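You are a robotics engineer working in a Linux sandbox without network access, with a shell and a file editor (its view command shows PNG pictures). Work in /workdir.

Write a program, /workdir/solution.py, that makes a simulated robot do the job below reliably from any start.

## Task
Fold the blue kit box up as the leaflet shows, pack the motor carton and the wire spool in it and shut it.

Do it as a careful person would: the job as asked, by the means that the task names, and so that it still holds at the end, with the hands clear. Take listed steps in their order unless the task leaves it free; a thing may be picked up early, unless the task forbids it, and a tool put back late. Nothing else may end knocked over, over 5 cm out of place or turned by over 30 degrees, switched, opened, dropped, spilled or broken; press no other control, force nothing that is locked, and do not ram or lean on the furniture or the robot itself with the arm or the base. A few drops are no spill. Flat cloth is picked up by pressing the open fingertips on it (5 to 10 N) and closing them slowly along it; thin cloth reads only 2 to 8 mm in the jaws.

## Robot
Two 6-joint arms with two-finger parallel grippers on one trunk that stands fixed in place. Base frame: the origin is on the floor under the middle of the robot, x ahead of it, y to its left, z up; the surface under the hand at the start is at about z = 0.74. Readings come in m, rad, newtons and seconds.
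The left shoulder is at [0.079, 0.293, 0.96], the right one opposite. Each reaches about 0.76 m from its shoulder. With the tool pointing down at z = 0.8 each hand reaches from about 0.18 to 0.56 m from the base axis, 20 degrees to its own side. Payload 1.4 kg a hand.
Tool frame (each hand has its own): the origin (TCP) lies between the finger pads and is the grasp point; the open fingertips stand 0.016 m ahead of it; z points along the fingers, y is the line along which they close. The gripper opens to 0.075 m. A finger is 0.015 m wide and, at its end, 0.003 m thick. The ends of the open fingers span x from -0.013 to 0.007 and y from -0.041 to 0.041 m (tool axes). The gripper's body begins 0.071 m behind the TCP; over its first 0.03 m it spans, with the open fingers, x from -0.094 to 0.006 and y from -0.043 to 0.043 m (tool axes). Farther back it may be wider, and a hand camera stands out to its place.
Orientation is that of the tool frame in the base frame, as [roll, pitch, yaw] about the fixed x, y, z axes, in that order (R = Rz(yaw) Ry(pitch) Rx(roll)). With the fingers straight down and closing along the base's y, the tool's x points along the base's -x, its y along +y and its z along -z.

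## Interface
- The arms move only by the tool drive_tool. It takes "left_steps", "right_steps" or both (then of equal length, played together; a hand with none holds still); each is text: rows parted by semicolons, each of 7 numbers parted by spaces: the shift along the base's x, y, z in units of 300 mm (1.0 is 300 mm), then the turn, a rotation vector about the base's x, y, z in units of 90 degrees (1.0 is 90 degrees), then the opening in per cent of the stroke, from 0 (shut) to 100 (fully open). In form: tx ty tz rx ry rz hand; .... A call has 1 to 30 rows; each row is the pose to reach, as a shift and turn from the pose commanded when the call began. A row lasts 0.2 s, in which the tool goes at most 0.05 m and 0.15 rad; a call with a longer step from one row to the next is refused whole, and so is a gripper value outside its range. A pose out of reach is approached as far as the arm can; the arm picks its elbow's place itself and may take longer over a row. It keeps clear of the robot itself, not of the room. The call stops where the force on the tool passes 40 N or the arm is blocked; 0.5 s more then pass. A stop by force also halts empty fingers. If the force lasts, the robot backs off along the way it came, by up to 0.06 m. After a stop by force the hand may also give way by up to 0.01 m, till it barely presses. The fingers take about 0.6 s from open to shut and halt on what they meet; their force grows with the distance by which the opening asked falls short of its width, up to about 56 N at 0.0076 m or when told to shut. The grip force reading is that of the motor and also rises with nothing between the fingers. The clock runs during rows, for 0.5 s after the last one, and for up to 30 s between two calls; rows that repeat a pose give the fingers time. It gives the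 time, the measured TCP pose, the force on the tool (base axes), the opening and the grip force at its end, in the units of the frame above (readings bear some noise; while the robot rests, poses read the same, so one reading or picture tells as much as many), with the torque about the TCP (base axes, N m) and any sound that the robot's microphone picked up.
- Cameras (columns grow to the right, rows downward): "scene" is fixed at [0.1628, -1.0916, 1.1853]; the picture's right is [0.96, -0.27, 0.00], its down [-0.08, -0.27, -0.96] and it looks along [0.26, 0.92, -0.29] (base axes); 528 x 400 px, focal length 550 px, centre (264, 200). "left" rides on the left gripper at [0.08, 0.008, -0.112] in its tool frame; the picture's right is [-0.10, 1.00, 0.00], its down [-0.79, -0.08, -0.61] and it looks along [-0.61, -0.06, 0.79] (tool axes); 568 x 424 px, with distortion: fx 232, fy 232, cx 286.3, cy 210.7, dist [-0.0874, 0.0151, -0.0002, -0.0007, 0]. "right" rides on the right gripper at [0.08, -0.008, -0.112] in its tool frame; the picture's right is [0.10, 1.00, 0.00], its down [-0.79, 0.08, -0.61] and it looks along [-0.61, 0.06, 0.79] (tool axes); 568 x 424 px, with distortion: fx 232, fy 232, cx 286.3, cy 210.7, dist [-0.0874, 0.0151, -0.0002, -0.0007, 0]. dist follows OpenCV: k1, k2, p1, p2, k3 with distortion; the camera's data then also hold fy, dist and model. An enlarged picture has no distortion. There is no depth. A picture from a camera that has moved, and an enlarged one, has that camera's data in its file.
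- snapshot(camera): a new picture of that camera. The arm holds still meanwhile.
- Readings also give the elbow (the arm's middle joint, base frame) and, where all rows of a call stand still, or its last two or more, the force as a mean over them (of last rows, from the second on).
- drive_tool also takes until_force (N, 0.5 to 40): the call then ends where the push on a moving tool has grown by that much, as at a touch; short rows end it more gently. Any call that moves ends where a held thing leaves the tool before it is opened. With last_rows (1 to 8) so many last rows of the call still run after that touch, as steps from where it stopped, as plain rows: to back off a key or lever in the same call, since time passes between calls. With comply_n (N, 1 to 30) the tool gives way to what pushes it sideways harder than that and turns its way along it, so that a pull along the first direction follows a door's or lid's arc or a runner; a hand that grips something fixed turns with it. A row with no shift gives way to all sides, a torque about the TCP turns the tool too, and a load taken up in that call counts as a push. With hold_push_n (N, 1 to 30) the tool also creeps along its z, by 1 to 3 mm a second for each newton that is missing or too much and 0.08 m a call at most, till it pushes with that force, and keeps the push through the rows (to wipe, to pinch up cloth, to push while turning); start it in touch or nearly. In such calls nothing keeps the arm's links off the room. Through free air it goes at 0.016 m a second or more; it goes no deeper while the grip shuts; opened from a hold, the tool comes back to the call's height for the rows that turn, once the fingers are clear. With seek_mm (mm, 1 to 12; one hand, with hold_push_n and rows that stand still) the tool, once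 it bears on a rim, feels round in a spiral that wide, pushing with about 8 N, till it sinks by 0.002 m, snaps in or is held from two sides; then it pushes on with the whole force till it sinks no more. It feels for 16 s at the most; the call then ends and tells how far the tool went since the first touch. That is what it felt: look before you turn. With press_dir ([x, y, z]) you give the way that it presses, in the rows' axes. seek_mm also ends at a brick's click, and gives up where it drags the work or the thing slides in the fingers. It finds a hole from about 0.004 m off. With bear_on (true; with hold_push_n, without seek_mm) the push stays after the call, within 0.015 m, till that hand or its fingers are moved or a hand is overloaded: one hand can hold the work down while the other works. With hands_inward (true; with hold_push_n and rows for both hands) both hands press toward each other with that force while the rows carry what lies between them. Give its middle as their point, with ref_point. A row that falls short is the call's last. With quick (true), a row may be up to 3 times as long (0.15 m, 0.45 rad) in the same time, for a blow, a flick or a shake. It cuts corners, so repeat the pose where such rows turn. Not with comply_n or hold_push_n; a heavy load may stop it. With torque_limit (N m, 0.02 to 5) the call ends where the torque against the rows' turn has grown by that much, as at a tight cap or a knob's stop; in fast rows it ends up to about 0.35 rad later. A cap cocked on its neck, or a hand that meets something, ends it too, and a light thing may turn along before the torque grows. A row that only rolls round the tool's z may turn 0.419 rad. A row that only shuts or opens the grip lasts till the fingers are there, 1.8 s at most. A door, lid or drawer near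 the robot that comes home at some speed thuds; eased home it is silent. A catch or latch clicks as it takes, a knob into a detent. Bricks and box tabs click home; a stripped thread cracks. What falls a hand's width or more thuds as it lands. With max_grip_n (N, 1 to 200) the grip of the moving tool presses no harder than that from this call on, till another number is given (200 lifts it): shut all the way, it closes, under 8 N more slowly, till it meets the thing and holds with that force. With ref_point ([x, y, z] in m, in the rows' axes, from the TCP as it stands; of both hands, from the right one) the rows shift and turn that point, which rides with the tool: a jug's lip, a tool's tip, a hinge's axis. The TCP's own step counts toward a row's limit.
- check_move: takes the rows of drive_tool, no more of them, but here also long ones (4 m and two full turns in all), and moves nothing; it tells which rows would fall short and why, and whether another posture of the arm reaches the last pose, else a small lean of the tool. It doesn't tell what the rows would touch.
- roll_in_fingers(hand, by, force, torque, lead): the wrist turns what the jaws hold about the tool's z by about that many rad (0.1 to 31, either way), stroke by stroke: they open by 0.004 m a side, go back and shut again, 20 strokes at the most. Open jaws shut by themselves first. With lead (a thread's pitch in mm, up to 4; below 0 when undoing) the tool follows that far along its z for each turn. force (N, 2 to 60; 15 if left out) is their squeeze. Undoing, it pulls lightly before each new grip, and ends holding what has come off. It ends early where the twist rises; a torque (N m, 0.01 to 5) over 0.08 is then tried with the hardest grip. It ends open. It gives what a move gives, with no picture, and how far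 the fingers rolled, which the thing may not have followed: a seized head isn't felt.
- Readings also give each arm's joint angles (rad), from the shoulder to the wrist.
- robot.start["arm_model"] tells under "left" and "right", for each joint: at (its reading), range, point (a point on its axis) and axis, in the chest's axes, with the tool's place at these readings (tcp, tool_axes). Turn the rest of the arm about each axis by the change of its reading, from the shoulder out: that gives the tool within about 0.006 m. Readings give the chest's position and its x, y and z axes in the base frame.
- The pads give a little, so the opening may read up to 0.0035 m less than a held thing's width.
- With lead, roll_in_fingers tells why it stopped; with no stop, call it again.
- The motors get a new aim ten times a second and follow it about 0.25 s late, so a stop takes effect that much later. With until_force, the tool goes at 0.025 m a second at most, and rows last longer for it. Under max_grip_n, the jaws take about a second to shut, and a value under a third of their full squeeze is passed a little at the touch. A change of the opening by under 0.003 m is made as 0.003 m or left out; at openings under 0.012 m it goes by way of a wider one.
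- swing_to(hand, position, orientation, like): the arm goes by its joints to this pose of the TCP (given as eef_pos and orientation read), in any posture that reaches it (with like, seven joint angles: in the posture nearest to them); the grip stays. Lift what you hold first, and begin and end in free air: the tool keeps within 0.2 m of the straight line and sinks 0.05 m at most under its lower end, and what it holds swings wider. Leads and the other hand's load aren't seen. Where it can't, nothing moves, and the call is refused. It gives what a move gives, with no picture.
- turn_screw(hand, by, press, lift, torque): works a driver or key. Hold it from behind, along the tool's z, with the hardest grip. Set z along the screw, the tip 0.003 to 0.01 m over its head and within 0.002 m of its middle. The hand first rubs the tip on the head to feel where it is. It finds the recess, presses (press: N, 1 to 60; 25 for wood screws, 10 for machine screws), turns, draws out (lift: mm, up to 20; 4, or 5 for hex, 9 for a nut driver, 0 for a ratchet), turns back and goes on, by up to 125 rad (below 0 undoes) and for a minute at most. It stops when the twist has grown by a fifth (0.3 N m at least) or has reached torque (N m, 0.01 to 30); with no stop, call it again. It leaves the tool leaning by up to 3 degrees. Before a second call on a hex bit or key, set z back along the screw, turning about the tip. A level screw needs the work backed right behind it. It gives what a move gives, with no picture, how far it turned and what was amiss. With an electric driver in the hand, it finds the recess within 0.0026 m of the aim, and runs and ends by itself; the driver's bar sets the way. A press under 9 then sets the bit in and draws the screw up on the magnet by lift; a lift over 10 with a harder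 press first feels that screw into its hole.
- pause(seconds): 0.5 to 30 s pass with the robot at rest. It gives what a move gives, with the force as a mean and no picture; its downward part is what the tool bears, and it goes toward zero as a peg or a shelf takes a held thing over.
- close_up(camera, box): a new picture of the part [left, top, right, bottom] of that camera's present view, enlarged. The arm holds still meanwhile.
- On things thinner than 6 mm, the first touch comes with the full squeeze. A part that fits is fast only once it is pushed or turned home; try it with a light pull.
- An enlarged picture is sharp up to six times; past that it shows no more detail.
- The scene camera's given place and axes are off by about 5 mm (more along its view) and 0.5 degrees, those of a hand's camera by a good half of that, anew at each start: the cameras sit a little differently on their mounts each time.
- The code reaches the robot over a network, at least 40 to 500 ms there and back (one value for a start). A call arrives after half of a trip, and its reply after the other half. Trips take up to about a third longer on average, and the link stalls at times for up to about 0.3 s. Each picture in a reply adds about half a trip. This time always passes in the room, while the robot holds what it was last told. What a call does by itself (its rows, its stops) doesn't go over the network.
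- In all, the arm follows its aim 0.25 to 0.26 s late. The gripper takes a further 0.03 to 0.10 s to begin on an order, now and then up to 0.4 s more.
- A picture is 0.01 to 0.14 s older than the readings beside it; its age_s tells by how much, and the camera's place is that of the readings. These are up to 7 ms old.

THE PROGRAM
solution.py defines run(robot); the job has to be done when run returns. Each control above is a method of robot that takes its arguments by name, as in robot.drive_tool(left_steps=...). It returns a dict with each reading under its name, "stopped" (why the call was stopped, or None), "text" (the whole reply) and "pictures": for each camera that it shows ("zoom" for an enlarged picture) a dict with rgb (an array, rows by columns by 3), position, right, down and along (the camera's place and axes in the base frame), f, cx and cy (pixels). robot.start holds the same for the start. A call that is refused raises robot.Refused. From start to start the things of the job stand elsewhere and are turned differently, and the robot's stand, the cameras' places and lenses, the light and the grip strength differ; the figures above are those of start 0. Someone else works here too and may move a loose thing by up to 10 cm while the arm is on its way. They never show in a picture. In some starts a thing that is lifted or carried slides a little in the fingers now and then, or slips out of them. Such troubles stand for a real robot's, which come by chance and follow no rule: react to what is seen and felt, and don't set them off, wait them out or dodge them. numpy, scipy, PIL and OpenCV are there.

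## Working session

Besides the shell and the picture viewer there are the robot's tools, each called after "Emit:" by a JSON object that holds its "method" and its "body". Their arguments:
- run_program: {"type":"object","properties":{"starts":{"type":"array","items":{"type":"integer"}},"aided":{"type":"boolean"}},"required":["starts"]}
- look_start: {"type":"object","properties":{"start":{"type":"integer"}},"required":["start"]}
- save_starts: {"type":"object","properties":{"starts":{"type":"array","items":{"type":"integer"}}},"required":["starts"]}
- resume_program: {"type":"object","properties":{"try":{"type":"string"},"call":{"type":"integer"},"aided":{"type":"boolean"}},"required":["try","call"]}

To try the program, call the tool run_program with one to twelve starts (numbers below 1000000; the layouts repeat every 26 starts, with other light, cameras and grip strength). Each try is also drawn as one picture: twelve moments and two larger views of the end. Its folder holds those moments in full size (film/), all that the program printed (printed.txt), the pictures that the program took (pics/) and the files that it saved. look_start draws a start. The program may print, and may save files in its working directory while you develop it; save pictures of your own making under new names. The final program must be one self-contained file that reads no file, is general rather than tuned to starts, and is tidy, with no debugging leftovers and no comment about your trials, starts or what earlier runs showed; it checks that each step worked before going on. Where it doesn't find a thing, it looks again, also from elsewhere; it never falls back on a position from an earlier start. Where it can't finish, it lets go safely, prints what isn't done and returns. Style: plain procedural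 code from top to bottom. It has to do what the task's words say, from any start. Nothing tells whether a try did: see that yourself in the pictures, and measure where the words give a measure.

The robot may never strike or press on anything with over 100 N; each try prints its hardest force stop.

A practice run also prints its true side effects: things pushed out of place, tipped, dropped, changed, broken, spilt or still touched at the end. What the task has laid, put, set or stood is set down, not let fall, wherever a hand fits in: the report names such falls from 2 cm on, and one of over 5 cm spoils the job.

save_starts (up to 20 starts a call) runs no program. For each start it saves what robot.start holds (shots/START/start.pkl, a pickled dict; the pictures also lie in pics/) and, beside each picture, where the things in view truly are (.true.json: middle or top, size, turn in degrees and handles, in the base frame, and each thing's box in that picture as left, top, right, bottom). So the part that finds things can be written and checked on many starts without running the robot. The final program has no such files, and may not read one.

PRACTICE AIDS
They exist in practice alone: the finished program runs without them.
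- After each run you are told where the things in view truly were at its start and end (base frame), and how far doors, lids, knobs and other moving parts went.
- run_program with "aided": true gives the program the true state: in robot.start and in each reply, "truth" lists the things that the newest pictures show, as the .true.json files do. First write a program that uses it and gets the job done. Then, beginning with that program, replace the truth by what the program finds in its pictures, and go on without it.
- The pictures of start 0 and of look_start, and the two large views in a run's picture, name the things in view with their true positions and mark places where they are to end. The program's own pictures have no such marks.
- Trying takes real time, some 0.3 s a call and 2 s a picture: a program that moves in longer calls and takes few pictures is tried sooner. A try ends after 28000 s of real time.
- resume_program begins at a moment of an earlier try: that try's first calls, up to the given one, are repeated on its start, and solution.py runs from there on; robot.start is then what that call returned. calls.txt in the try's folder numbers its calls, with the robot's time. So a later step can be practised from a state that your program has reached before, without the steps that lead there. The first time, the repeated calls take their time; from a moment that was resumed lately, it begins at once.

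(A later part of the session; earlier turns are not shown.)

```bash
cd /workdir && cat src/a_head.py src/b_arm.py
```

```text
"""Fold the blue kit box, pack the motor carton and the wire spool in it, and shut it.

Lengths are in millimetres and angles in degrees; joint angles are in radians.
Box axes: u points from the front wall to the lid, v to the left of that, z up from the table.
A pose is (fingertip position, tool axes, jaw gap), in box axes unless it is said to be in base axes.
Folded card springs back to about six tenths of its fold, so most creases are folded too far first.
"""
from contextlib import suppress
from types import SimpleNamespace

import cv2
import numpy as np
from scipy.spatial.transform import Rotation

LEFT, RIGHT = 1, -1
HAND = {LEFT: "left", RIGHT: "right"}
U, V, Z = np.eye(3)
TABLE = 740.0
CARD = 3.0
TIP = 16.0 * Z
STROKE = 75.0
JOINTS = [0, 1, 3, 4, 5, 6]

ITEMS = {
    "carton": SimpleNamespace(hand=LEFT, width=45, seen_at=28, ring=66, contrast=0.04, likeness=0.6, aside=(450, 400)),
    "spool": SimpleNamespace(hand=RIGHT, width=48, seen_at=13, ring=48, contrast=0.02, likeness=0.7, aside=(450, -370)),
}

S = SimpleNamespace()  # all that is known about the robot and the work


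class Unfinished(Exception):
    """The job cannot go on."""


# ---------------------------------------------------------------- geometry

def sin(degrees):
    return np.sin(np.radians(degrees))


def cos(degrees):
    return np.cos(np.radians(degrees))


def length(vector):
    return np.linalg.norm(vector, axis=-1)


def wrap(degrees):
    return (degrees + 180) % 360 - 180


def from_rotvec(vector):
    return cv2.Rodrigues(np.array(vector, float))[0]


def to_rotvec(matrix):
    return Rotation.from_matrix(matrix).as_rotvec()


def turn(axis, degrees):
    return from_rotvec(axis * np.radians(degrees))


def tool_axes(along, wedge):
    """The fingers point along the first vector; their wide side, opposite the camera, faces the second."""
    z = along / length(along)
    x = z * (wedge @ z) - wedge
    x /= length(x)
    return np.column_stack([x, np.cross(z, x), z])


def upright(wedge, lean=0, towards=0):
    """Fingers down, wide side to the heading `wedge`, then tipped by `lean` to point to the heading `towards`."""
    return turn(turn(Z, towards) @ V, -lean) @ tool_axes(-Z, turn(Z, wedge) @ U)


def shifted(pose, shift=(0, 0, 0), gap=None):
    return np.add(pose[0], shift), pose[1], pose[2] if gap is None else gap


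def backed(pose, distance):
    return shifted(pose, -distance * pose[1][:, 2])


def swung(pose, rotation, pivot=(0, 0, 0)):
    return pivot + rotation @ np.subtract(pose[0], pivot), rotation @ pose[1], pose[2]


def box_frame(place=None):
    x, y, heading = S.state[-3:] if place is None else place
    return turn(Z, heading), np.array([x, y, TABLE])


def to_base(pose, place=None):
    rotation, origin = box_frame(place)
    return origin + rotation @ pose[0], rotation @ pose[1], pose[2]


def to_box(pose):
    rotation, origin = box_frame()
    return rotation.T @ (pose[0] - origin), rotation.T @ pose[1], pose[2]


# ---------------------------------------------------------------- the blank

def make_panels():
    """Every panel with its parent, a point on its crease, the direction away from that, and its flat outline."""
    def mirrored(points):
        return [(u, -v) for u, v in points[::-1]]

    middle = {
        "base": (None, 0, 1, [(76.5, 86.5), (-76.5, 86.5)]),
        "front": ("base", -76.5, -1, [(-76.5, 88), (-120, 88)]),
        "top": ("front", -120, -1, [(-120, 84), (-126.3, 84)]),
        "inner": ("top", -126.3, -1, [(-126.3, 83.7), (-168, 81)]),
        "back": ("base", 76.5, 1, [(120, 86.5), (76.5, 86.5)]),
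        "lid": ("back", 120, 1, [(263, 83), (120, 83)]),
        "flap": ("lid", 263, 1, [(297.5, 65.5), (263, 77.2)]),
    }
    outlines = {
        "side": [(73.5, 86.5), (73.5, 129.9), (-73.5, 129.9), (-73.5, 86.5)],
        "front ear": [(-73.5, 90.1), (-73.5, 127.9), (-110, 127.9), (-129.6, 117.8), (-129.6, 90.1)],
        "back ear": [(123.7, 90.1), (123.7, 117.8), (104, 127.9), (73.5, 127.9), (73.5, 90.1)],
        "wing": [(255.5, 83), (242.6, 117), (164.5, 117), (152, 111), (141, 104), (133, 97.5), (128, 90.5), (126, 83)],
    }
    rows = [(name, parent, u * U, way * U, half + mirrored(half)) for name, (parent, u, way, half) in middle.items()]
    for side, word in HAND.items():
        creases = {"side": ("base", 86.5 * side * V, side * V), "front ear": (word + " side", -73.5 * U, -U),
                   "back ear": (word + " side", 73.5 * U, U), "wing": ("lid", 83 * side * V, side * V)}
        for name, points in outlines.items():
            rows.append((f"{word} {name}", *creases[name], points if side == LEFT else mirrored(points)))
    panels = {}
    for name, parent, point, away, outline in rows:
        outline = np.array(outline, float)
        edges = np.roll(outline, -1, 0) - outline
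        normals = np.c_[edges[:, 1], -edges[:, 0]] / length(edges)[:, None]
        panels[name] = SimpleNamespace(
            parent=parent, point=point, away=away, axis=np.cross(away, Z), outline=outline, normals=normals,
            offsets=(normals * outline).sum(1), chain=[name] + panels[parent].chain if parent else [])
    return panels


PANELS = make_panels()
SLOTS = [np.array([(-72.8, b), (-67.8, b), (-67.8, a), (-72.8, a)]) for a, b in ((29.3, 66.2), (-66.2, -29.3))]


def make_rim_samples():
    """Points along the rims of both faces of every panel: panel number, face, u, v and the rim's direction."""
    samples = []
    for number, (name, panel) in enumerate(PANELS.items()):
        for loop in [panel.outline] + (SLOTS if name == "base" else []):
            for a, b in zip(loop, np.roll(loop, -1, 0)):
                span = length(b - a)
                count = max(1, int((span - 2) / (4 if span > 50 else 2.4)))
                for i in range(count):
                    u, v = a + (b - a) / span * (1 + (span - 2) * (i + 0.5) / count)
                    on_tab = u < -167.5 and 27 < abs(v) < 68
                    samples += [] if on_tab else [[number, face, u, v, *(b - a) / span] for face in (1, -1)]
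    return np.array(samples)


def make_face_samples():
    """Points spread over the panels: panel number, u and v."""
    grid = np.mgrid[-165:300:14, -126:127:12].reshape(2, -1).T
    return np.vstack([np.insert(grid[(grid @ panel.normals.T < panel.offsets - 1).all(1)], 0, number, 1)
                      for number, panel in enumerate(PANELS.values())])


RIM_SAMPLES = make_rim_samples()
FACE_SAMPLES = make_face_samples()


def fold(angles):
    """The rotation and shift that take every panel from the flat blank to its place in box axes."""
    places = {"base": (np.eye(3), CARD / 2 * Z)}
    for name, panel in list(PANELS.items())[1:]:
        rotation, shift = places[panel.parent]
        bend = turn(panel.axis, angles[name])
        places[name] = rotation @ bend, shift + rotation @ (panel.point - bend @ panel.point)
    return places


def folded_points(angles, numbers, flat):
    """Flat points of the numbered panels in box axes, with the rotations of their panels."""
    rotations, shifts = (np.array(part)[numbers] for part in zip(*fold(angles).values()))
    return np.einsum("nij,nj->ni", rotations, flat) + shifts, rotations


def on_panel(name, angle, along, radius, toward, slant, gap=0, flip=False, others=None):
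    """The pose that pinches a panel, folded by `angle`, at `radius` from its crease and `along` that crease.

    At slant 0 the fingers come over the free edge; at slant 90 they lie along the crease and point `toward`.
    """
    panel = PANELS[name]
    rotation, shift = fold({**S.angles, **(others or {}), name: angle})[name]
    point = panel.point + radius * panel.away + along * np.abs(toward)
    fingers = toward * sin(slant) - panel.away * cos(slant)
    wedge = toward * cos(slant) + panel.away * sin(slant)
    return rotation @ point + shift, rotation @ tool_axes(fingers, -wedge if flip else wedge), gap


# ---------------------------------------------------------------- the arms

# Errors of one arm: joint zeros (6), camera shift and turn (6), base shift and turn (6), sag of four joints (4).
ERROR_MEAN = np.r_[np.zeros(15), np.radians([0, -0.8, 0]), 0.001, 0.0005, 0.010, 0.014]
ERROR_SPREAD = np.r_[np.radians([0.8, 0.8, 1.0, 1.7, 1.7, 2.6]), 2.3, 2.3, 2.6, np.radians([0.3, 0.25, 0.2]),
                     7, 3, 2, np.radians([0.35, 0.4, 0.2]), 0.0004, 0.002, 0.004, 0.005]
ERRORS = {LEFT: slice(0, 22), RIGHT: slice(22, 44)}
BACKLASH = 0.0017
LEAST_ELBOW = 0.6  # a straighter arm moves in jerks
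GIVE = np.array([0.0125, 0.0135, 0.013, 0.11, 0.114, 0.1]) / 1000  # radians for each newton millimetre


def reading(hand, name):
    return np.array(S.reply[f"{HAND[hand]}_{name}"])


def joints(hand):
    return reading(hand, "joint angles")[JOINTS]


def jaw_gap(hand):
    return 1000 * float(reading(hand, "finger_gap"))


def read_pose(hand):
    return 1000 * reading(hand, "eef_pos"), Rotation.from_euler("xyz", reading(hand, "orientation")).as_matrix()


def camera_frame(picture):
    axes = np.column_stack([picture["right"], picture["down"], picture["along"]])
    return Rotation.from_matrix(axes).as_matrix(), 1000 * np.array(picture["position"])


def begin(robot):
    """Set up the knowledge from the robot's first reply."""
    S.robot, S.reply, S.arm = robot, robot.start, {}
    chest, chest_axes = np.array(S.reply["chest position"]), np.array(S.reply["chest axes"]).T
    for hand, word in HAND.items():
        model = S.reply["arm_model"][word]
        position, axes = read_pose(hand)
        camera_axes, camera = camera_frame(S.reply["pictures"][word])
        joint_axes = np.array(model["axis"])[JOINTS] @ chest_axes.T
        S.arm[hand] = SimpleNamespace(
            at=np.array(model["at"])[JOINTS], limits=np.array(model["range"])[JOINTS].T + [[0.025], [-0.025]],
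            points=1000 * (np.array(model["point"])[JOINTS] @ chest_axes.T + chest),
            axes=joint_axes / length(joint_axes)[:, None], tcp=position, tool=axes,
            camera=axes.T @ (camera - position), camera_axes=axes.T @ camera_axes,
            command=(position, axes, STROKE), bias=np.zeros(3), push=np.zeros(3), play=0.0, adrift=False,
            most_card=500, balance=np.ones(3, "f4"))
        S.arm[hand].limits[0, 2] = LEAST_ELBOW
    S.state = np.r_[ERROR_MEAN, ERROR_MEAN, 420, 0, 0]
    S.covariance = np.diag(np.r_[ERROR_SPREAD, ERROR_SPREAD, 0, 0, 0] ** 2)
    S.angles = {name: 0.0 for name in PANELS}
    S.locked, S.items, S.clicks = {"base"}, {}, 0


def forward(hand, q):
    """The TCP, the tool axes, and the points and axes of the joints for these joint angles."""
    arm = S.arm[hand]
    rotation, shift, points, axes = np.eye(3), np.zeros(3), [], []
    for point, axis, change in zip(arm.points, arm.axes, q - arm.at):
        points.append(rotation @ point + shift)
        axes.append(rotation @ axis)
        rotation = rotation @ from_rotvec(axis * change)
        shift = points[-1] - rotation @ point
    return rotation @ arm.tcp + shift, rotation @ arm.tool, np.array(points), np.array(axes)


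def inverse(hand, position, axes, q=None):
    """Joint angles for a TCP pose, and how far they stay from their limits; out of reach, the tool's turn gives way."""
    arm = S.arm[hand]
    if q is None:
        out = position - arm.points[0]
        heading = np.arctan2(out[1], out[0])
        roll = np.radians(wrap(np.degrees(np.arctan2(-axes[1, 0], -axes[0, 0]) - heading)))
        q = np.array([-heading * hand, 0.6, 1.5, 0.8, 1.57, np.clip(roll * hand, -1.8, 1.8)])
    for _ in range(40):
        now, now_axes, points, joint_axes = forward(hand, q)
        error = np.r_[position - now, 60 * to_rotvec(axes @ now_axes.T)]
        jacobian = np.vstack([np.cross(joint_axes, now - points).T, 60 * joint_axes.T])
        for _ in range(2):
            change = jacobian.T @ np.linalg.solve(jacobian @ jacobian.T + 10 * np.eye(6), error)
            jacobian[:, ((q <= arm.limits[0]) & (change < 0)) | ((q >= arm.limits[1]) & (change > 0))] = 0
        if np.abs(change).max() < 1e-4:
            break
        q = np.clip(q + change * min(1, 0.4 / np.abs(change).max()), *arm.limits)
    return q, np.min([q - arm.limits[0], arm.limits[1] - q]) - length(error) / 60


def pose_error(hand, q, errors):
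    """The shift and the turn that lead from the tool's read pose to its true one."""
    arm = S.arm[hand]
    position, axes, points, joint_axes = forward(hand, q)
    centres = np.array([points[1:3].mean(0), points[2:4].mean(0), points[4], points[5] + 40 * axes[:, 2]])
    weights = np.outer([0.0118, 0.0098, 0.0059, 0.0069], -Z)
    load = [joint_axes[j] @ np.cross(centres[j - 1:] - points[j], weights[j - 1:]).sum(0) for j in range(1, 5)]
    bent, bent_axes = forward(hand, q + errors[:6] + np.r_[arm.play, errors[18:] * load, 0])[:2]
    tilt = from_rotvec(errors[15:18])
    return tilt @ (bent - arm.points[0]) + arm.points[0] + errors[12:15] - position, tilt @ bent_axes @ axes.T


def fingertip(hand):
    """The true pose of a hand."""
    position, axes = read_pose(hand)
    shift, rotation = pose_error(hand, joints(hand), S.state[ERRORS[hand]])
    return to_box((position + shift + rotation @ axes @ TIP, rotation @ axes, jaw_gap(hand)))


def motor_pose(hand, pose, q=None):
    """The TCP pose to command so that the hand truly takes this pose, and the joint angles there."""
    tip, axes, gap = to_base(pose)
    shift, rotation = np.zeros(3), np.eye(3)
    for _ in range(2):
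        q = inverse(hand, tip - axes @ TIP - shift, rotation.T @ axes, q)[0]
        shift, rotation = pose_error(hand, q, S.state[ERRORS[hand]])
    return (tip - axes @ TIP - shift, rotation.T @ axes, gap), q


def pushing(hand, target, q):
    """The TCP pose to command so that the soft joints give the fingertip its wanted push at the target."""
    if not S.arm[hand].push.any():
        return target
    position, axes, points, joint_axes = forward(hand, q)
    torques = np.cross(joint_axes, position + axes @ TIP - points) @ S.arm[hand].push
    return (*forward(hand, q + GIVE * torques)[:2], target[2])


def between(start, end, step, angle):
    """Poses that lead from one to another in equal steps, of at most this length and turn."""
    rotvec = to_rotvec(end[1] @ start[1].T)
    count = int(max(length(end[0] - start[0]) / step, length(rotvec) / angle)) + 1
    return [(start[0] + (end[0] - start[0]) * t, from_rotvec(rotvec * t) @ start[1], start[2] + (end[2] - start[2]) * t)
            for t in np.arange(1, count + 1) / count]


def make_rows(hand, targets, step):
    """Short steps from the commanded pose through the targets, each of them within the arm's reach."""
    q, rows = joints(hand), [S.arm[hand].command]
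    for target in targets:
        for position, axes, gap in between(rows[-1], target, step, 0.135):
            q = inverse(hand, position, axes, q)[0]
            rows += between(rows[-1], (*forward(hand, q)[:2], gap), max(step + 2, 45), 0.145)
    return rows[1:]


def row_text(start, row):
    numbers = np.r_[(row[0] - start[0]) / 300, to_rotvec(row[1] @ start[1].T) / (np.pi / 2),
                    np.clip(100 * row[2] / STROKE, 0, 100)]
    return " ".join(f"{number:.5f}" for number in numbers)


def drive(targets, step=30, dwell=0, **options):
    """Run hands through TCP poses, given as {hand: [pose, ...]}; False if the motion was cut short."""
    rows = {hand: make_rows(hand, poses, step) for hand, poses in targets.items()}
    count = max(len(part) for part in rows.values()) + round(dwell / 0.2)
    for first in range(0, count, 30):
        before = {hand: (arm.command, joints(hand)[0]) for hand, arm in S.arm.items()}
        steps = {}
        for hand, part in rows.items():
            chunk = [part[min(i, len(part) - 1)] for i in range(first, min(first + 30, count))]
            steps[HAND[hand] + "_steps"] = ";".join(row_text(S.arm[hand].command, row) for row in chunk)
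            S.arm[hand].command = chunk[-1]
        S.reply = S.robot.drive_tool(**steps, **options)
        S.clicks += sum(line.count("click") for line in S.reply["text"].splitlines() if line.startswith("heard"))
        complete = True
        for hand, arm in S.arm.items():
            arm.play = np.clip(arm.play - joints(hand)[0] + before[hand][1], -BACKLASH, BACKLASH)
            short = f"{HAND[hand]} hand out of reach" in S.reply["text"]
            arm.adrift |= bool(S.reply["stopped"]) or short
            if S.reply["stopped"] or short and length(read_pose(hand)[0] - arm.command[0]) > 10:
                arm.command, complete = (*read_pose(hand), arm.command[2]), False
        if not complete:
            # A stop takes the push off both hands, so a hand that holds the work down has to press again.
            idle = {hand: [before[hand][0]] for hand in HAND if hand not in rows}
            for _ in range(3 if idle else 0):
                if S.reply["stopped"]:
                    drive({**idle, **{hand: [S.arm[hand].command] for hand in rows}})
            return False
    return True


def move_together(paths, **options):
    targets = {}
    for hand, poses in paths.items():
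        q, targets[hand] = joints(hand), []
        for pose in poses:
            target, q = motor_pose(hand, pose, q)
            targets[hand].append(shifted(pushing(hand, target, q), S.arm[hand].bias))
    return drive(targets, **options)


def move(hand, *poses, **options):
    return move_together({hand: poses}, **options)


def correct(hand, pose, axes=(1, 1, 1), gain=0.9, limit=20):
    """Lead the hand's commands by what it trails behind this pose; gives the error that was found."""
    arm = S.arm[hand]
    error = (pose[0] - fingertip(hand)[0]) * axes
    arm.bias = arm.bias + gain * box_frame()[0] @ error
    arm.bias *= limit / max(limit, length(arm.bias))
    return length(error)


def relax(hand):
    S.arm[hand].bias, S.arm[hand].push = np.zeros(3), np.zeros(3)


def push(hand, pose, force, **options):
    """Bear with a force, in newtons along the box's axes, on what the fingertips meet at a pose."""
    S.arm[hand].push = box_frame()[0] @ force
    return move(hand, pose, **{"step": 12, **options})


def settle(hand, pose, within=2.0, axes=(1, 1, 1), limit=20, **options):
    """Move to a pose and correct for the soft joints until the hand is there."""
    for _ in range(4):
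        move(hand, pose, **options)
        if length((pose[0] - fingertip(hand)[0]) * axes) < within:
            return True
        correct(hand, pose, axes, limit=limit)
    return False


def travel(hand, pose, **options):
    """Go through free air by the joints, so that the wrist turns the way it can."""
    arm = S.arm[hand]
    relax(hand)
    target, goal = motor_pose(hand, pose)
    start, height = joints(hand), read_pose(hand)[0][2]
    way = []
    for t in np.linspace(0, 1, int(np.abs(goal - start).max() / 0.35) + 2)[1:-1]:
        position, axes = forward(hand, start + (goal - start) * t)[:2]
        way.append((np.r_[position[:2], height + (target[0][2] - height) * t], axes, pose[2]))
    if not drive({hand: way + [target]}, step=40, **options):
        return False
    if arm.adrift:
        # After a stop the commanded pose is known only roughly; this sets it anew.
        position, axes, _ = arm.command
        with suppress(S.robot.Refused):
            S.reply = S.robot.swing_to(hand=HAND[hand], position=(position / 1000).tolist(),
                                       orientation=Rotation.from_matrix(axes).as_euler("xyz").tolist(),
                                       like=reading(hand, "joint angles").tolist())
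            arm.adrift = False
    return True


def set_jaws(hand, gap, dwell=0.6, **options):
    return drive({hand: [shifted(S.arm[hand].command, gap=gap)]}, dwell=dwell, **options)


def wait(hand, seconds):
    drive({hand: [S.arm[hand].command]}, dwell=seconds)


def park(hand):
    if length(read_pose(hand)[0] - [330, 300 * hand, 905]) > 25:
        travel(hand, to_box((np.array([330, 300 * hand, 890]), upright(0), 0)))


def press(hand, point, axes, force):
    """Come down on a point with the shut fingertips, and bear on it."""
    pose = (np.array(point, float), axes, 0)
    travel(hand, shifted(pose, 75 * Z))
    settle(hand, shifted(pose, 8 * Z), 3)
    push(hand, pose, -force * Z)


def rise(hand, height=85):
    """Take the load off a hand, then lift it straight up."""
    relax(hand)
    pose = shifted(fingertip(hand), gap=S.arm[hand].command[2])
    for _ in range(2):
        if move(hand, shifted(pose, 4 * Z), shifted(pose, max(10, height - pose[0][2]) * Z), step=20):
            return
```

```bash
cd /workdir && cat src/c_see.py src/d_moves.py
```

```text
# ---------------------------------------------------------------- seeing

BLUENESS = np.float32([-0.25, -0.75, 1])
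CARD_COLOUR = np.float32([0.46, 0.68, 1])


def project(picture, points):
    """Pixels of points given in the camera's axes."""
    x, y = (points[..., i] / np.maximum(points[..., 2], 1) for i in range(2))
    k1, k2, p1, p2 = picture["dist"][:4]
    square = np.minimum(x * x + y * y, 4)
    radial = 1 + k1 * square + k2 * square * square
    x, y = (x * radial + 2 * p1 * x * y + p2 * (square + 2 * x * x),
            y * radial + 2 * p2 * x * y + p1 * (square + 2 * y * y))
    return np.stack([picture["cx"] + picture["f"] * x, picture["cy"] + picture["f"] * y], -1) - 0.5


def rays(picture, pixels):
    flat = (np.asarray(pixels, float) + 0.5 - [picture["cx"], picture["cy"]]) / picture["f"]
    flat = cv2.undistortPointsIter(flat.reshape(-1, 1, 2), np.eye(3), np.array(picture["dist"], float),
                                   None, None, (cv2.TERM_CRITERIA_COUNT, 12, 0))
    return np.insert(flat.reshape(-1, 2), 2, 1, 1)


def sample(image, pixels, outside=0):
    pixels = pixels.astype("f4")
    return cv2.remap(image, pixels[..., 0], pixels[..., 1], cv2.INTER_LINEAR, borderValue=outside)


def hand_hulls(gap):
    """Convex pieces of a gripper in tool axes, each given by sections of (z, least x, most x, least y, most y)."""
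    pieces = [[(z, -95, 9, -45, 45) for z in (-58, -85)], [(z, -75, -14, -30, 30) for z in (-80, -200)]]
    for side in (1, -1):
        inner = side * gap / 2
        finger = [(z, x, 7, inner, inner + side * thick) for z, x, thick in
                  ((17, -8, 3), (-10, -34, 7), (-45, -70, 24), (-66, -95, 25))]
        pieces += [finger[i:i + 2] for i in range(3)]
    return [np.array([(x, y, z) for z, *span in piece for x in span[:2] for y in span[2:]]) for piece in pieces]


def camera_pose(hand, picture, errors):
    """The true axes and place of the camera that took a picture, in base axes."""
    arm = S.arm[hand]
    axes, place = camera_frame(picture)
    tool = axes @ arm.camera_axes.T
    shift, rotation = pose_error(hand, joints(hand), errors)
    mounted = rotation @ tool @ from_rotvec(errors[9:12])
    return (mounted @ arm.camera_axes,
            place - tool @ arm.camera + shift + rotation @ tool @ errors[6:9] + mounted @ arm.camera)


def take_picture(hand):
    """A picture with its measures of blue and the mask of what the two grippers hide."""
    picture = dict(S.robot.snapshot(camera=HAND[hand])["pictures"][HAND[hand]])
    rgb = picture["rgb"].astype("f4")
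    card = rgb[rgb @ BLUENESS > 0.15 * rgb[..., 2] + 5]
    arm = S.arm[hand]
    if len(card) > arm.most_card:
        # The picture that shows the most of the card tells the camera's colour cast.
        colour = np.median(card, 0)
        arm.most_card, arm.balance = len(card), CARD_COLOUR * colour[2] / colour
    blue = rgb @ (arm.balance * BLUENESS)
    picture["blue"] = cv2.GaussianBlur(blue, (0, 0), 0.6)
    picture["share"] = cv2.GaussianBlur(blue, (0, 0), 0.8) / (cv2.GaussianBlur(rgb[..., 2], (0, 0), 0.8) + 12)
    picture["hidden"] = hidden = np.zeros(blue.shape, "f4")
    axes, place = camera_pose(hand, picture, S.state[ERRORS[hand]])
    for other in HAND:
        tip, tool, gap = to_base(fingertip(other))
        for hull in hand_hulls(gap):
            points = (hull[:, None] + (hull - hull[:, None]) * np.linspace(0, 1, 5)[:, None, None, None]).reshape(-1, 3)
            points = ((points - TIP) @ tool.T + tip - place) @ axes
            points = points[(points[:, 2] > 10) & (length(points[:, :2]) < 2 * points[:, 2])]
            if len(points) > 2:
                outline = cv2.convexHull(np.round(project(picture, points)).astype(np.int32))
                cv2.fillPoly(hidden, [outline], 1)
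                cv2.polylines(hidden, [outline], True, 1, 8)
    return picture


def box_in_camera(hand, picture, state):
    axes, place = camera_pose(hand, picture, state[ERRORS[hand]])
    rotation, origin = box_frame(state[-3:])
    return axes.T @ rotation, axes.T @ (origin - place)


def cast(angles, origin, directions):
    """The panel that each ray meets first, and whether it meets one of its printed faces."""
    nearest, number = np.full(len(directions), np.inf), np.full(len(directions), -1)
    on_face = np.zeros(len(directions), bool)
    for i, (panel, (rotation, shift)) in enumerate(zip(PANELS.values(), fold(angles).values())):
        start, way = rotation.T @ (origin - shift), directions @ rotation
        normals = np.vstack([Z, -Z, np.insert(panel.normals, 2, 0, 1)])
        slope = way @ normals.T + 1e-12
        depth = (np.r_[CARD / 2, CARD / 2, panel.offsets] - normals @ start) / slope
        entries = np.where(slope < 0, depth, -np.inf)
        entry = entries.max(1)
        hit = (entry > 0) & (entry < np.minimum(nearest, np.where(slope > 0, depth, np.inf).min(1)))
        face = entries.argmax(1) < 2
        for slot in [] if panel.parent else SLOTS:
            spot = (start + way * entry[:, None])[:, :2]
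            face &= ~((spot > slot.min(0)) & (spot < slot.max(0))).all(1)
        nearest[hit], number[hit], on_face[hit] = entry[hit], i, face[hit]
    return number, on_face


def visible_rims(picture, rotation, shift, angles, chosen=slice(None)):
    """Rim points where blue should meet something else: their place, pixel, outward direction and panel."""
    samples = RIM_SAMPLES[chosen]
    numbers, faces = samples[:, 0].astype(int), samples[:, 1:2]
    points, axes = folded_points(angles, numbers, np.c_[samples[:, 2:4], faces * CARD / 2])
    eye, seen = -rotation.T @ shift, points @ rotation.T + shift
    pixels = project(picture, seen)
    facing = ((eye - points) * axes[:, :, 2] * faces).sum(1) > 0.12 * length(seen)
    keep = (facing & (length(seen[:, :2]) < 1.9 * seen[:, 2]) & (pixels > 3).all(1)
            & (pixels < np.array(picture["blue"].shape[::-1]) - 4).all(1))
    points, pixels, numbers, faces = points[keep], pixels[keep], numbers[keep], faces[keep]
    if not keep.any():
        return points, pixels, pixels, numbers
    rims = np.einsum("nij,nj->ni", axes[keep, :, :2], samples[keep, 4:])
    along = project(picture, (points + rims) @ rotation.T + shift) - pixels
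    outward = along[:, ::-1] * [-1, 1] * faces / (length(along)[:, None] + 1e-9)
    probes = np.vstack([pixels + distance * outward for distance in (-1.2, 0.6, 1.6)])
    met, on_face = (part.reshape(3, -1) for part in cast(angles, eye, rays(picture, probes) @ rotation))
    keep = (met[0] == numbers) & on_face[0] & ~on_face[1:].any(0) & (sample(picture["hidden"], pixels[None])[0] == 0)
    return points[keep], pixels[keep], outward[keep], numbers[keep]


def find_rims(picture, pixels, outward, reach):
    """How far outward from each pixel the blue really ends, and whether such an edge was found."""
    steps = np.arange(-reach - 2, reach + 2.1, 0.5)
    lines = pixels[:, None] + steps[:, None] * outward[:, None]
    blue, share = sample(picture["blue"], lines), sample(picture["share"], lines)
    hidden = sample(picture["hidden"], lines, 1)
    drop, inside = blue[:, 2:-6] - blue[:, 6:-2], share[:, :-8]
    good = (inside > 0.18) & (np.minimum(share[:, 8:], share[:, 6:-2]) < 0.6 * inside) & (drop > 4)
    good &= (hidden[:, 8:] + hidden[:, :-8] == 0) & (drop >= np.roll(drop, 1, 1)) & (drop > np.roll(drop, -1, 1))
    score = good * np.minimum(drop / np.maximum(blue[:, :-8], 8), 0.7) / (1 + (steps[4:-4] / reach) ** 2)
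    row, best = np.arange(len(pixels)), score[:, 1:-1].argmax(1) + 1
    before, peak, after = (drop[row, best + i] for i in (-1, 0, 1))
    offset = 0.25 * (after - before) / np.maximum(2 * peak - before - after, 1e-3)
    return steps[4:-4][best] + np.clip(offset, -0.5, 0.5), score[row, best] > 0.1


def hangs_on(name):
    """Which of the panels move with this one."""
    return np.array([name in panel.chain for panel in PANELS.values()])


def fit_box(picture, rotation, shift, angles, spread, free, reaches):
    """Fit the box's pose in the camera, and the angles of the `free` panels, to the rims in a picture.

    `spread` is the covariance of the pose beforehand; `free` gives the spread of each angle.
    """
    angles, change = dict(angles), np.zeros(6 + len(free))
    prior = np.diag(np.r_[np.zeros(6), 1 / np.radians(list(free.values())) ** 2])
    prior[:6, :6] = np.linalg.inv(spread)
    for reach in reaches:
        points, pixels, outward, numbers = visible_rims(picture, rotation, shift, angles)
        if len(points) < 20:
            return SimpleNamespace(count=0, quality=0, change=change[:6])
        offsets, found = find_rims(picture, pixels, outward, reach)
        slope = np.stack([((project(picture, (points + axis) @ rotation.T + shift) - pixels) * outward).sum(1)
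                          for axis in (U, V, Z)], 1)
        columns, places = [slope, np.cross(points, slope)], fold(angles)
        for name in free:
            panel, (axes, origin) = PANELS[name], places[name]
            motion = np.cross(axes @ panel.axis, points - axes @ panel.point - origin)
            columns.append((hangs_on(name)[numbers] * (motion * slope).sum(1))[:, None])
        jacobian, step = np.hstack(columns), np.zeros(len(change))
        for i in range(6):
            misfit = (offsets - jacobian @ step) / max(0.7, 0.5 * reach * 0.7 ** i)
            weights = found / ((1 + misfit ** 2) * max(1, reach / 3)) ** 2
            information = jacobian.T @ (jacobian * weights[:, None]) + prior
            step = np.linalg.solve(information, jacobian.T @ (weights * offsets) - prior @ change)
        rotation, shift, change = rotation @ from_rotvec(step[3:6]), shift + rotation @ step[:3], change + step
        angles.update({name: angles[name] + np.degrees(bend) for name, bend in zip(free, step[6:])})
    matched = found & (np.abs(offsets - jacobian @ step) < 1.2)
    return SimpleNamespace(rotation=rotation, shift=shift, angles=angles, change=change[:6], count=matched.sum(),
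                           quality=matched.mean(), matched=matched, numbers=numbers,
                           spread=np.linalg.inv(information)[:6, :6])


def scan_angle(picture, fit, name):
    """The angle at which a panel, with all that hangs on it, best matches the rims and the blue of the picture."""
    chosen = hangs_on(name)[RIM_SAMPLES[:, 0].astype(int)]
    grid = 6 * np.argwhere(picture["hidden"][::6, ::6] == 0)
    blue, ways = picture["share"][tuple(grid.T)] > 0.2, rays(picture, grid[:, ::-1]) @ fit.rotation
    tried, scores = np.arange(-12, 100, 3.0), []
    for angle in tried:
        angles = {**fit.angles, name: angle}
        _, pixels, outward, _ = visible_rims(picture, fit.rotation, fit.shift, angles, chosen)
        found = find_rims(picture, pixels, outward, 3)[1] if len(pixels) else np.zeros(0)
        wrong = np.sum(blue != (cast(angles, -fit.rotation.T @ fit.shift, ways)[0] >= 0))
        scores.append(np.sum(found - 0.4) - 0.7 * wrong - 0.03 * abs(angle - S.angles[name]))
    return tried[np.argmax(scores)]


def search_box(hand, picture, distance, angle):
    """The place within this distance and angle of the expected one at which the box covers the most blue."""
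    points = folded_points(S.angles, FACE_SAMPLES[:, 0], np.insert(FACE_SAMPLES[:, 1:], 2, 0, 1))[0]
    axes, eye = camera_pose(hand, picture, S.state[ERRORS[hand]])
    blue = np.where(picture["hidden"] > 0, 0.4, picture["share"] > 0.2).astype("f4")
    best = S.state[-3:]
    for step, part in ((16, 3), (4, 1)):
        grid = np.mgrid[-distance:distance + 1:step, -distance:distance + 1:step, :1].reshape(3, -1).T
        candidates = []
        for heading in best[2] + np.arange(-angle, angle + 0.1, step / 2.5):
            rotation, origin = box_frame([*best[:2], heading])
            seen = ((points[::part] @ rotation.T + origin - eye) @ axes + (grid @ axes)[:, None]).astype("f4")
            scores = sample(blue, project(picture, seen), 0.4).mean(1)
            candidates.append((scores.max(), *(origin + grid[scores.argmax()])[:2], heading))
        best, distance, angle = np.array(max(candidates)[1:]), 20, 8
    return best


def match_box(hand, picture, place, moved, tipped, unknown):
    """Fit the box to a picture, starting from a place; gives the fit and the filter's state after it."""
    state, covariance = np.r_[S.state[:-3], place], S.covariance.copy()
    covariance[-3:, -3:] += np.diag([moved, moved, moved / 2.5]) ** 2
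    rotation, shift = box_in_camera(hand, picture, state)
    jacobian = np.zeros((6, len(state)))
    for i in np.r_[ERRORS[hand], 44:47]:
        moved_rotation, moved_shift = box_in_camera(hand, picture, state + 1e-4 * (np.arange(47) == i))
        jacobian[:, i] = np.r_[rotation.T @ (moved_shift - shift), to_rotvec(rotation.T @ moved_rotation)] / 1e-4
    noise = np.array([0.6, 0.6, 0.45, 0.0025, 0.0025, 0.0025]) + tipped * np.array([0, 0, 1.5, 0.017, 0.017, 0])
    spread = jacobian @ covariance @ jacobian.T + np.diag(noise ** 2)
    free = {name: 8 if abs(angle) > 3 else 2 for name, angle in S.angles.items() if name not in S.locked}
    fit = fit_box(picture, rotation, shift, S.angles, spread, free, (24, 16, 10, 6, 4, 3, 2))
    for name in unknown:
        if fit.count:
            fit.angles.update({other: S.angles[other] for other, panel in PANELS.items() if name in panel.chain})
            fit.angles[name], change = scan_angle(picture, fit, name), fit.change
            fit = fit_box(picture, fit.rotation, fit.shift, fit.angles, spread, free, (9, 6, 4, 3, 2))
            fit.change = fit.change + change
    gain = covariance @ jacobian.T @ np.linalg.inv(spread)
    fit.trusted = fit.count > 60 and fit.quality > 0.5 and fit.change @ np.linalg.solve(spread, fit.change) < 40
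    for name in unknown if fit.trusted else ():
        matched = fit.matched[hangs_on(name)[fit.numbers]]
        fit.trusted &= matched.sum() >= max(7, 0.45 * len(matched))
    if fit.trusted:
        fit.state, fit.covariance = state + gain @ fit.change, covariance - gain @ (spread - fit.spread) @ gain.T
    return fit


def look(hand, *unknown, moved=10, tipped=0.3, distance=130, angle=45):
    """Find the box in this hand's picture; that also refines the arm's errors and the panels' angles.

    The box may have moved by about `moved`, and tipped by `tipped`; the `unknown` panels may be at any angle.
    """
    picture = take_picture(hand)
    fit = match_box(hand, picture, S.state[-3:], moved, tipped, unknown)
    if not fit.trusted or fit.quality < 0.7:
        other = match_box(hand, picture, search_box(hand, picture, distance, angle), 25, tipped, unknown)
        if other.trusted and (not fit.trusted or other.count > 1.15 * fit.count):
            fit = other
    if fit.trusted:
        S.state, S.covariance, S.angles = fit.state, fit.covariance, fit.angles
    return fit.trusted


def item_pattern(name, heading):
    """An item's colour measure seen from above, at 2 mm a pixel: a green disc, or a yellow label with a dark stripe."""
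    x, y = np.mgrid[-48:49:2, -48:49:2]
    if name == "spool":
        return np.clip((25.5 - np.hypot(x, y)) / 3, 0, 1).astype("f4")
    along, across = x * cos(heading) + y * sin(heading), y * cos(heading) - x * sin(heading)
    inside = np.clip((1 - np.maximum(np.abs(along) - 35, np.abs(across) - 22.5)) / 2, 0, 1)
    return (inside * np.clip((across + 9) / 2, -1, 1)).astype("f4")


def find_item(hand, name, near, distance, floor=0):
    """Look for an item within a distance of a point; gives its x, y and heading in base axes, or None."""
    picture, item = take_picture(hand), ITEMS[name]
    red, green, blue = cv2.GaussianBlur(picture["rgb"].astype("f4"), (0, 0), 0.7).transpose(2, 0, 1)
    if name == "spool":
        colour = np.clip((green - np.maximum(red, blue)) / (green + 15), 0, 0.4) ** 1.5
    else:
        colour = (green - blue) / (red + 15)
    span = np.arange(-distance - 48, distance + 49, 2)
    grid = np.stack(np.meshgrid(near[0] + span, near[1] + span, TABLE + floor + item.seen_at, indexing="ij"), -1)
    axes, eye = camera_pose(hand, picture, S.state[ERRORS[hand]])
    points = (grid[:, :, 0] - eye) @ axes
    pixels = project(picture, points)
    unseen = (sample(picture["hidden"], pixels, 1) > 0) | (length(points[..., :2]) > 1.8 * points[..., 2])
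    plan = sample(colour, pixels)
    plain = unseen | (sample(picture["share"], pixels) > 0.2)
    plan[plain] = np.median(plan[~plain]) if (~plain).any() else 0
    # An item is whole in view, and stands out in its colour from all that lies around it.
    smooth = cv2.GaussianBlur(plan, (0, 0), 4)
    ring = cv2.circle(np.zeros((71, 71), "u1"), (35, 35), item.ring // 2, 1)
    alone = cv2.dilate(smooth, np.ones((9, 9), "u1")) - cv2.dilate(smooth, ring)
    covered = [cv2.filter2D(unseen.astype("f4"), -1, part / part.sum()) for part in (np.ones((29, 29)), ring)]
    likely = ((alone > item.contrast) & (covered[0] < 0.05) & (covered[1] < 0.25))[24:-24, 24:-24]
    matches = []
    for heading in range(0, 1 if name == "spool" else 360, 4):
        score = cv2.matchTemplate(plan, item_pattern(name, heading), cv2.TM_CCOEFF_NORMED) * likely
        i, j = np.unravel_index(score.argmax(), score.shape)
        matches.append((score[i, j], *grid[i + 24, j + 24, 0, :2], heading))
    likeness, *place = max(matches)
    return np.array(place) if likeness > item.likeness else None
# ---------------------------------------------------------------- handling

SHOULDERS = {LEFT: np.array([60, 300]), RIGHT: np.array([60, -300])}
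WALL_GRIP = np.array([-73.4, 10, 15]), upright(-90), 0


def outward(hand, point):
    """The heading and the distance of a point, in base axes, from this hand's shoulder."""
    x, y = point[:2] - SHOULDERS[hand]
    return np.degrees(np.arctan2(y, x)), np.hypot(x, y)


def over_table(hand, point, height, wedge=None, gap=0, lean=0):
    """A pose over a point in base axes, leaning as far as the reach demands; `wedge` may be turned half round."""
    heading, distance = outward(hand, np.array(point))
    wedge = heading if wedge is None else heading + wrap(2 * (wedge - heading)) / 2
    axes = upright(wedge, max(lean, (distance - 410) * 0.17), heading)
    return to_box((np.array([*point[:2], TABLE + height]), axes, gap))


def viewpoint(aim, wedge, lean, towards, distance=280):
    """The pose from which the camera sees a point just clear of the fingers; all is given in base axes."""
    axes = upright(wedge, lean, towards)
    return to_box((aim + axes @ ([-80, 0, 128] - distance * np.array([-0.45, 0, 0.89])), axes, 0))


def is_seen(hand, *unknown, aim=(0, 0, 0), **options):
    """Look at the box from above, and from other places if that fails."""
    rotation, origin = box_frame()
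    for wedge, lean, distance in ((0, 20, 280), (-45, 25, 300), (30, 20, 340)):
        travel(hand, viewpoint(origin + rotation @ aim + 50 * hand * V, wedge * hand, lean, -60 * hand, distance))
        if look(hand, *unknown, **options):
            return True
    return False


def inspect(hand, *unknown, **options):
    """Find the box; a panel that shows from nowhere keeps the angle that it should have."""
    if not (is_seen(hand, *unknown, **options) or unknown and is_seen(hand, **options)):
        raise Unfinished("the box is not to be seen")


def hold_down(hand, point, axes=None, force=12):
    """Keep the box in place with one hand, and find it with the other; False if it has been moved meanwhile."""
    press(hand, point, box_frame()[0].T @ upright(0, 22, -72 * hand) if axes is None else axes, force)
    inspect(-hand)
    return length(fingertip(hand)[0] - point) < 18


def withdraw(hand):
    rise(hand)
    park(hand)


def holds_card(hand):
    return 1 < jaw_gap(hand) < 6


def scoop(hand, name, along, toward, width):
    """Slide the lower finger under a panel whose edge stands a little off the table, and pinch it."""
    def pinch(radius, gap):
        return on_panel(name, 32, along, radius, toward, 25, gap, others={"front": 0, "top": 0})

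    def low(radius, height):
        away = PANELS[name].away
        return shifted(pinch(0, 45), 23.7 * (Z * cos(32) - away * sin(32)) + radius * away + (height - 1.5) * Z)

    travel(hand, low(width + 35, 60))
    move(hand, low(width + 22, 20))
    move(hand, low(width + 16, 0), step=5)
    move(hand, low(width + 16, 5.5))
    settle(hand, low(17, 5), 3, (1, 1, 0), step=6)
    relax(hand)
    normal = Z * cos(32) - PANELS[name].away * sin(32)
    move(hand, *(shifted(pinch(14, gap), gap / 2 * normal) for gap in (34, 22, 10, 0)), dwell=0.6)
    return holds_card(hand)


def grasp(hand, pose, gap=40, distance=70, force=200):
    """Come along the fingers with open jaws, and shut them at a pose."""
    pose = shifted(pose, gap=gap)
    travel(hand, backed(pose, distance))
    settle(hand, pose, 3)
    set_jaws(hand, 0, 1, max_grip_n=force)


def let_go(hand, gap=24, distance=70):
    """Take the load off the fingers, open them and back away."""
    relax(hand)
    pose = shifted(fingertip(hand), gap=S.arm[hand].command[2])
    move(hand, pose)
    set_jaws(hand, gap, 0.4, max_grip_n=200)
    move(hand, backed(shifted(pose, gap=gap), distance))


def steps(first, last, step=7.5):
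    return np.linspace(first, last, int(abs(last - first) / step) + 2)[1:]


def overfold(hand, name, pose_at, first, last, rest, sink=0, parting_push=None):
    """Swing a pinched panel too far, wait until its crease has set, and let it go where it should rest."""
    move(hand, *(shifted(pose_at(angle), -sink * Z) for angle in steps(first, last)), dwell=4)
    move(hand, *(pose_at(angle) for angle in steps(last, rest)))
    if parting_push is not None:
        relax(hand)
        push(hand, shifted(fingertip(hand), gap=0), parting_push)
    let_go(hand)
    S.angles[name] = rest


def carried(pose, place, share=1):
    """A pose that is fixed to the box, when that has gone a share of the way to a place in base axes."""
    return to_box(to_base(pose, S.state[-3:] + share * (np.array(place) - S.state[-3:])))


def pitched(pose, angle):
    """A pose that is fixed to the box, when that is tipped forward over its front edge."""
    return shifted(swung(pose, turn(V, -angle), -77 * U), -angle / 6 * Z)


def is_at(place, distance, angle):
    return length(S.state[-3:-1] - place[:2]) < distance and abs(S.state[-1] - place[2]) < angle


def note_slide(distance):
    S.state[-3:-1] += distance * box_frame()[0][:2, 0]


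def drag_blank(place):
    """Drag the flat blank with a fingertip on each of its sides."""
    spots = {hand: (np.array([-55, 108 * hand, CARD]), np.eye(3), 0) for hand in HAND}
    axes = {hand: over_table(hand, to_base(spots[hand])[0], 0, lean=10)[1] for hand in HAND}
    for hand in HAND:
        press(hand, spots[hand][0], axes[hand], 7)
    way = place - S.state[-3:]
    count = int(max(length(way[:2]) / 10, abs(way[2]) / 5)) + 1
    for share in np.minimum(1, np.arange(1, count + 3) / count):
        there = S.state[-3:] + way * [min(1, 1.5 * share), min(1, 1.5 * share), share]
        poses = {hand: [(carried(spots[hand], there)[0], axes[hand], 0)] for hand in HAND}
        for hand, arm in S.arm.items():
            ahead = poses[hand][0][0] - fingertip(hand)[0]
            arm.push = box_frame()[0] @ np.r_[4.5 * ahead[:2] / max(10, length(ahead[:2])), -7]
        move_together(poses, step=8)
    for hand in HAND:
        relax(hand)
    move_together({hand: [shifted(fingertip(hand), height * Z, 0) for height in (2, 70)] for hand in HAND})
    S.state[-3:] = place


def carry_by_side(place, pitch=0):
    """Take the box to a place by its raised right side, and tip it forward on the way."""
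    def pose_at(angle, part):
        return pitched(on_panel("right side", angle, -10, 16, U, 12), part * pitch)

    angle = S.angles["right side"]
    grasp(RIGHT, pose_at(angle, 0))
    if holds_card(RIGHT):
        relax(RIGHT)
        way = ((0.37, 0), (0.67, 0.1), (0.74, 0.3), (0.74, 0.5), (0.74, 0.7), (0.81, 0.85), (1, 1))
        poses = [carried(pose_at(angle + share * (95 - angle), part), place, share) for part, share in way]
        move(RIGHT, *poses)
        correct(RIGHT, poses[-1], (1, 1, 0))
        S.state[-3:] = place
        move(RIGHT, pose_at(95, 1), dwell=2)
        move(RIGHT, *(pose_at(95, part) for part in (0.55, 0.25, 0)))
    let_go(RIGHT, 40)


def holds_wall():
    return 7 < jaw_gap(RIGHT) < 13


def take_box(place):
    """Grip the locked front wall, slide the box to a place and hold it there; a hard grip would lever the tabs out."""
    grasp(RIGHT, WALL_GRIP, distance=85, force=20)
    if not holds_wall():
        return False
    relax(RIGHT)
    move(RIGHT, shifted(WALL_GRIP, 2 * Z))
    settle(RIGHT, shifted(carried(WALL_GRIP, place), 2 * Z), 4, (1, 1, 0), step=20)
    S.state[-3:] = place
    move(RIGHT, shifted(WALL_GRIP, -14 * Z))
    return holds_wall()


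def station(hand, place, *unknown, distance=22, angle=8):
    """Find the box with this hand's camera, and bring it to a place if it is not there."""
    for _ in range(6):
        inspect(hand, *unknown)
        if is_at(place, distance, angle):
            return
        for other in HAND:
            park(other)
        if "front" in S.locked:
            take_box(place)
            let_go(RIGHT, 40, 85)
        elif S.angles["right side"] > 40:
            carry_by_side(place)
        else:
            drag_blank(place)
        park(-hand)
    raise Unfinished("the box does not come within reach")


def locate(name):
    """Find an item, first where it was seen last and then all over its side of the table."""
    hand = ITEMS[name].hand
    spots = [(x, y * hand) for x, y in ((430, 260), (430, 130), (430, 390), (530, 230), (330, 260), (480, 0))]
    for spot in [S.items[name][:2]] + spots if name in S.items else spots:
        travel(hand, backed(over_table(hand, spot, 0, gap=STROKE), 150))
        place = find_item(hand, name, spot, 170)
        if place is not None:
            S.items[name] = place
            return
    raise Unfinished(f"the {name} is not to be seen")


def holds_item(name):
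    return abs(jaw_gap(ITEMS[name].hand) - ITEMS[name].width) < 7


def pick(name):
    """Take an item from the table, after a last look from right above it."""
    hand = ITEMS[name].hand
    locate(name)
    for _ in range(4):
        expected = S.items[name]
        wedge = expected[2] if name == "carton" else None
        travel(hand, backed(over_table(hand, expected, 5, wedge, STROKE), 125))
        place = find_item(hand, name, expected, 120)
        if place is None:
            locate(name)
            continue
        S.items[name] = place
        if length(place[:2] - expected[:2]) < 15:
            pose = over_table(hand, place, 5, place[2] if name == "carton" else None, STROKE)
            settle(hand, backed(pose, 40), 3)
            move(hand, pose, step=15)
            if fingertip(hand)[0][2] < 15:
                set_jaws(hand, 0, 1, max_grip_n=20)
                if holds_item(name):
                    return True
            let_go(hand, STROKE)
    return False


def put(name, *way):
    """Carry the held item along a way and set it down at the last pose; False if it slipped out."""
    hand = ITEMS[name].hand
    relax(hand)
    for pose in [shifted(fingertip(hand), 14 * Z, 0), *way[:-1]]:
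        settle(hand, pose, 4, step=22)
        if not holds_item(name):
            break
    else:
        move(hand, way[-1], step=10)
    held = holds_item(name)
    S.items[name] = to_base(fingertip(hand))[0]
    let_go(hand, min(STROKE, ITEMS[name].width + 20), 90)
    return held
```

View /workdir/runs/101_start2005/film.png

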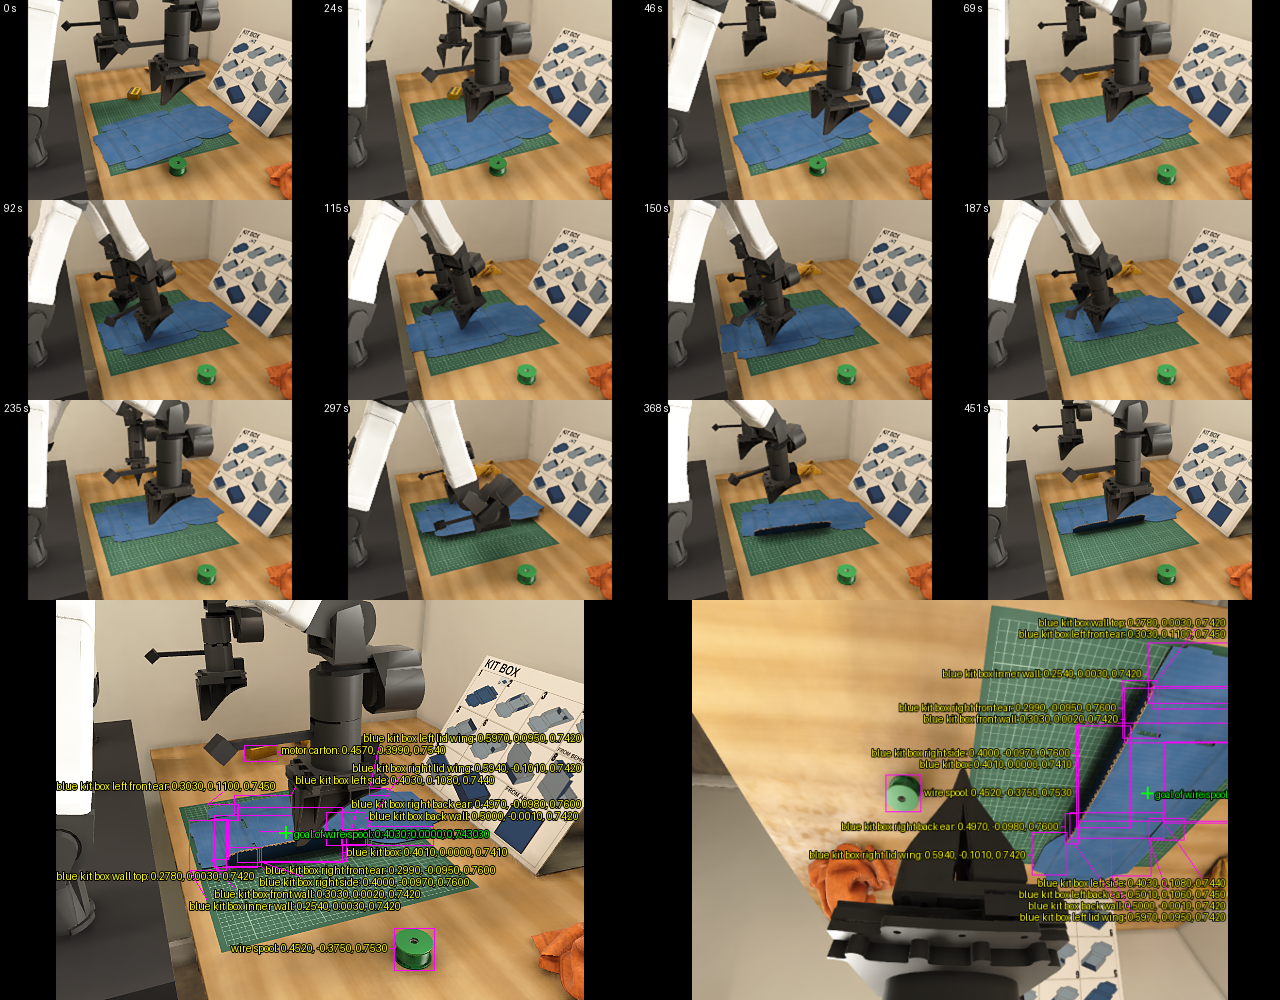

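```bash
cd /workdir && sed -n '205,370p' runs/101_start2005/calls.txt | cut -c1-230
```

```text
205 285.2 s drive_tool
206 287.2 s drive_tool
207 289.8 s drive_tool
208 293.0 s drive_tool
209 294.0 s drive_tool
210 295.0 s drive_tool
211 295.1 s snapshot
212 297.2 s drive_tool
213 298.2 s drive_tool
214 299.8 s drive_tool
215 300.7 s drive_tool
216 302.9 s drive_tool
217 304.9 s drive_tool
218 309.1 s drive_tool
219 311.3 s drive_tool
220 313.1 s drive_tool
221 314.9 s drive_tool
222 320.5 s drive_tool
223 322.5 s drive_tool
224 323.3 s drive_tool
225 324.7 s drive_tool
226 325.8 s drive_tool
227 328.1 s drive_tool
228 329.9 s drive_tool
229 330.0 s snapshot
230 334.1 s drive_tool
231 335.9 s drive_tool
232 335.9 s snapshot
233 338.3 s drive_tool
234 339.5 s drive_tool
235 341.2 s drive_tool
236 343.0 s drive_tool
237 343.1 s snapshot
238 345.5 s drive_tool
239 346.7 s drive_tool
240 348.3 s drive_tool
241 349.2 s drive_tool
242 351.4 s drive_tool
243 352.2 s drive_tool
244 353.6 s drive_tool
245 354.3 s drive_tool
246 356.3 s drive_tool
247 358.1 s drive_tool
248 361.3 s drive_tool
249 363.5 s drive_tool
250 365.7 s drive_tool
251 366.4 s drive_tool
252 368.2 s drive_tool
253 368.3 s snapshot
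254 370.2 s drive_tool
255 372.0 s drive_tool
256 373.9 s drive_tool
257 375.0 s drive_tool
258 377.2 s drive_tool
259 379.2 s drive_tool
260 382.0 s drive_tool
261 383.2 s drive_tool
262 384.0 s drive_tool
263 385.4 s drive_tool
264 386.5 s drive_tool
265 387.3 s drive_tool
266 388.7 s drive_tool
267 388.8 s snapshot
268 391.1 s drive_tool
269 392.3 s drive_tool
270 394.1 s drive_tool
271 395.9 s drive_tool
272 395.9 s snapshot
273 398.2 s drive_tool
274 399.2 s drive_tool
275 400.8 s drive_tool
276 401.5 s drive_tool
277 403.7 s drive_tool
278 405.1 s drive_tool
279 405.9 s drive_tool
280 406.6 s drive_tool
281 408.6 s drive_tool
282 410.4 s drive_tool
283 413.6 s drive_tool
284 415.8 s drive_tool
285 418.0 s drive_tool
286 418.8 s drive_tool
287 420.6 s drive_tool
288 420.6 s snapshot
289 423.0 s drive_tool
290 424.2 s drive_tool
291 425.0 s drive_tool
292 426.8 s drive_tool
293 428.6 s drive_tool
294 428.6 s snapshot
295 431.1 s drive_tool
296 432.1 s drive_tool
297 433.6 s drive_tool
298 434.4 s drive_tool
299 436.6 s drive_tool
300 438.0 s drive_tool
301 438.8 s drive_tool
302 439.5 s drive_tool
303 441.7 s drive_tool
304 443.5 s drive_tool
305 446.7 s drive_tool
306 448.9 s drive_tool
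307 451.1 s drive_tool
```

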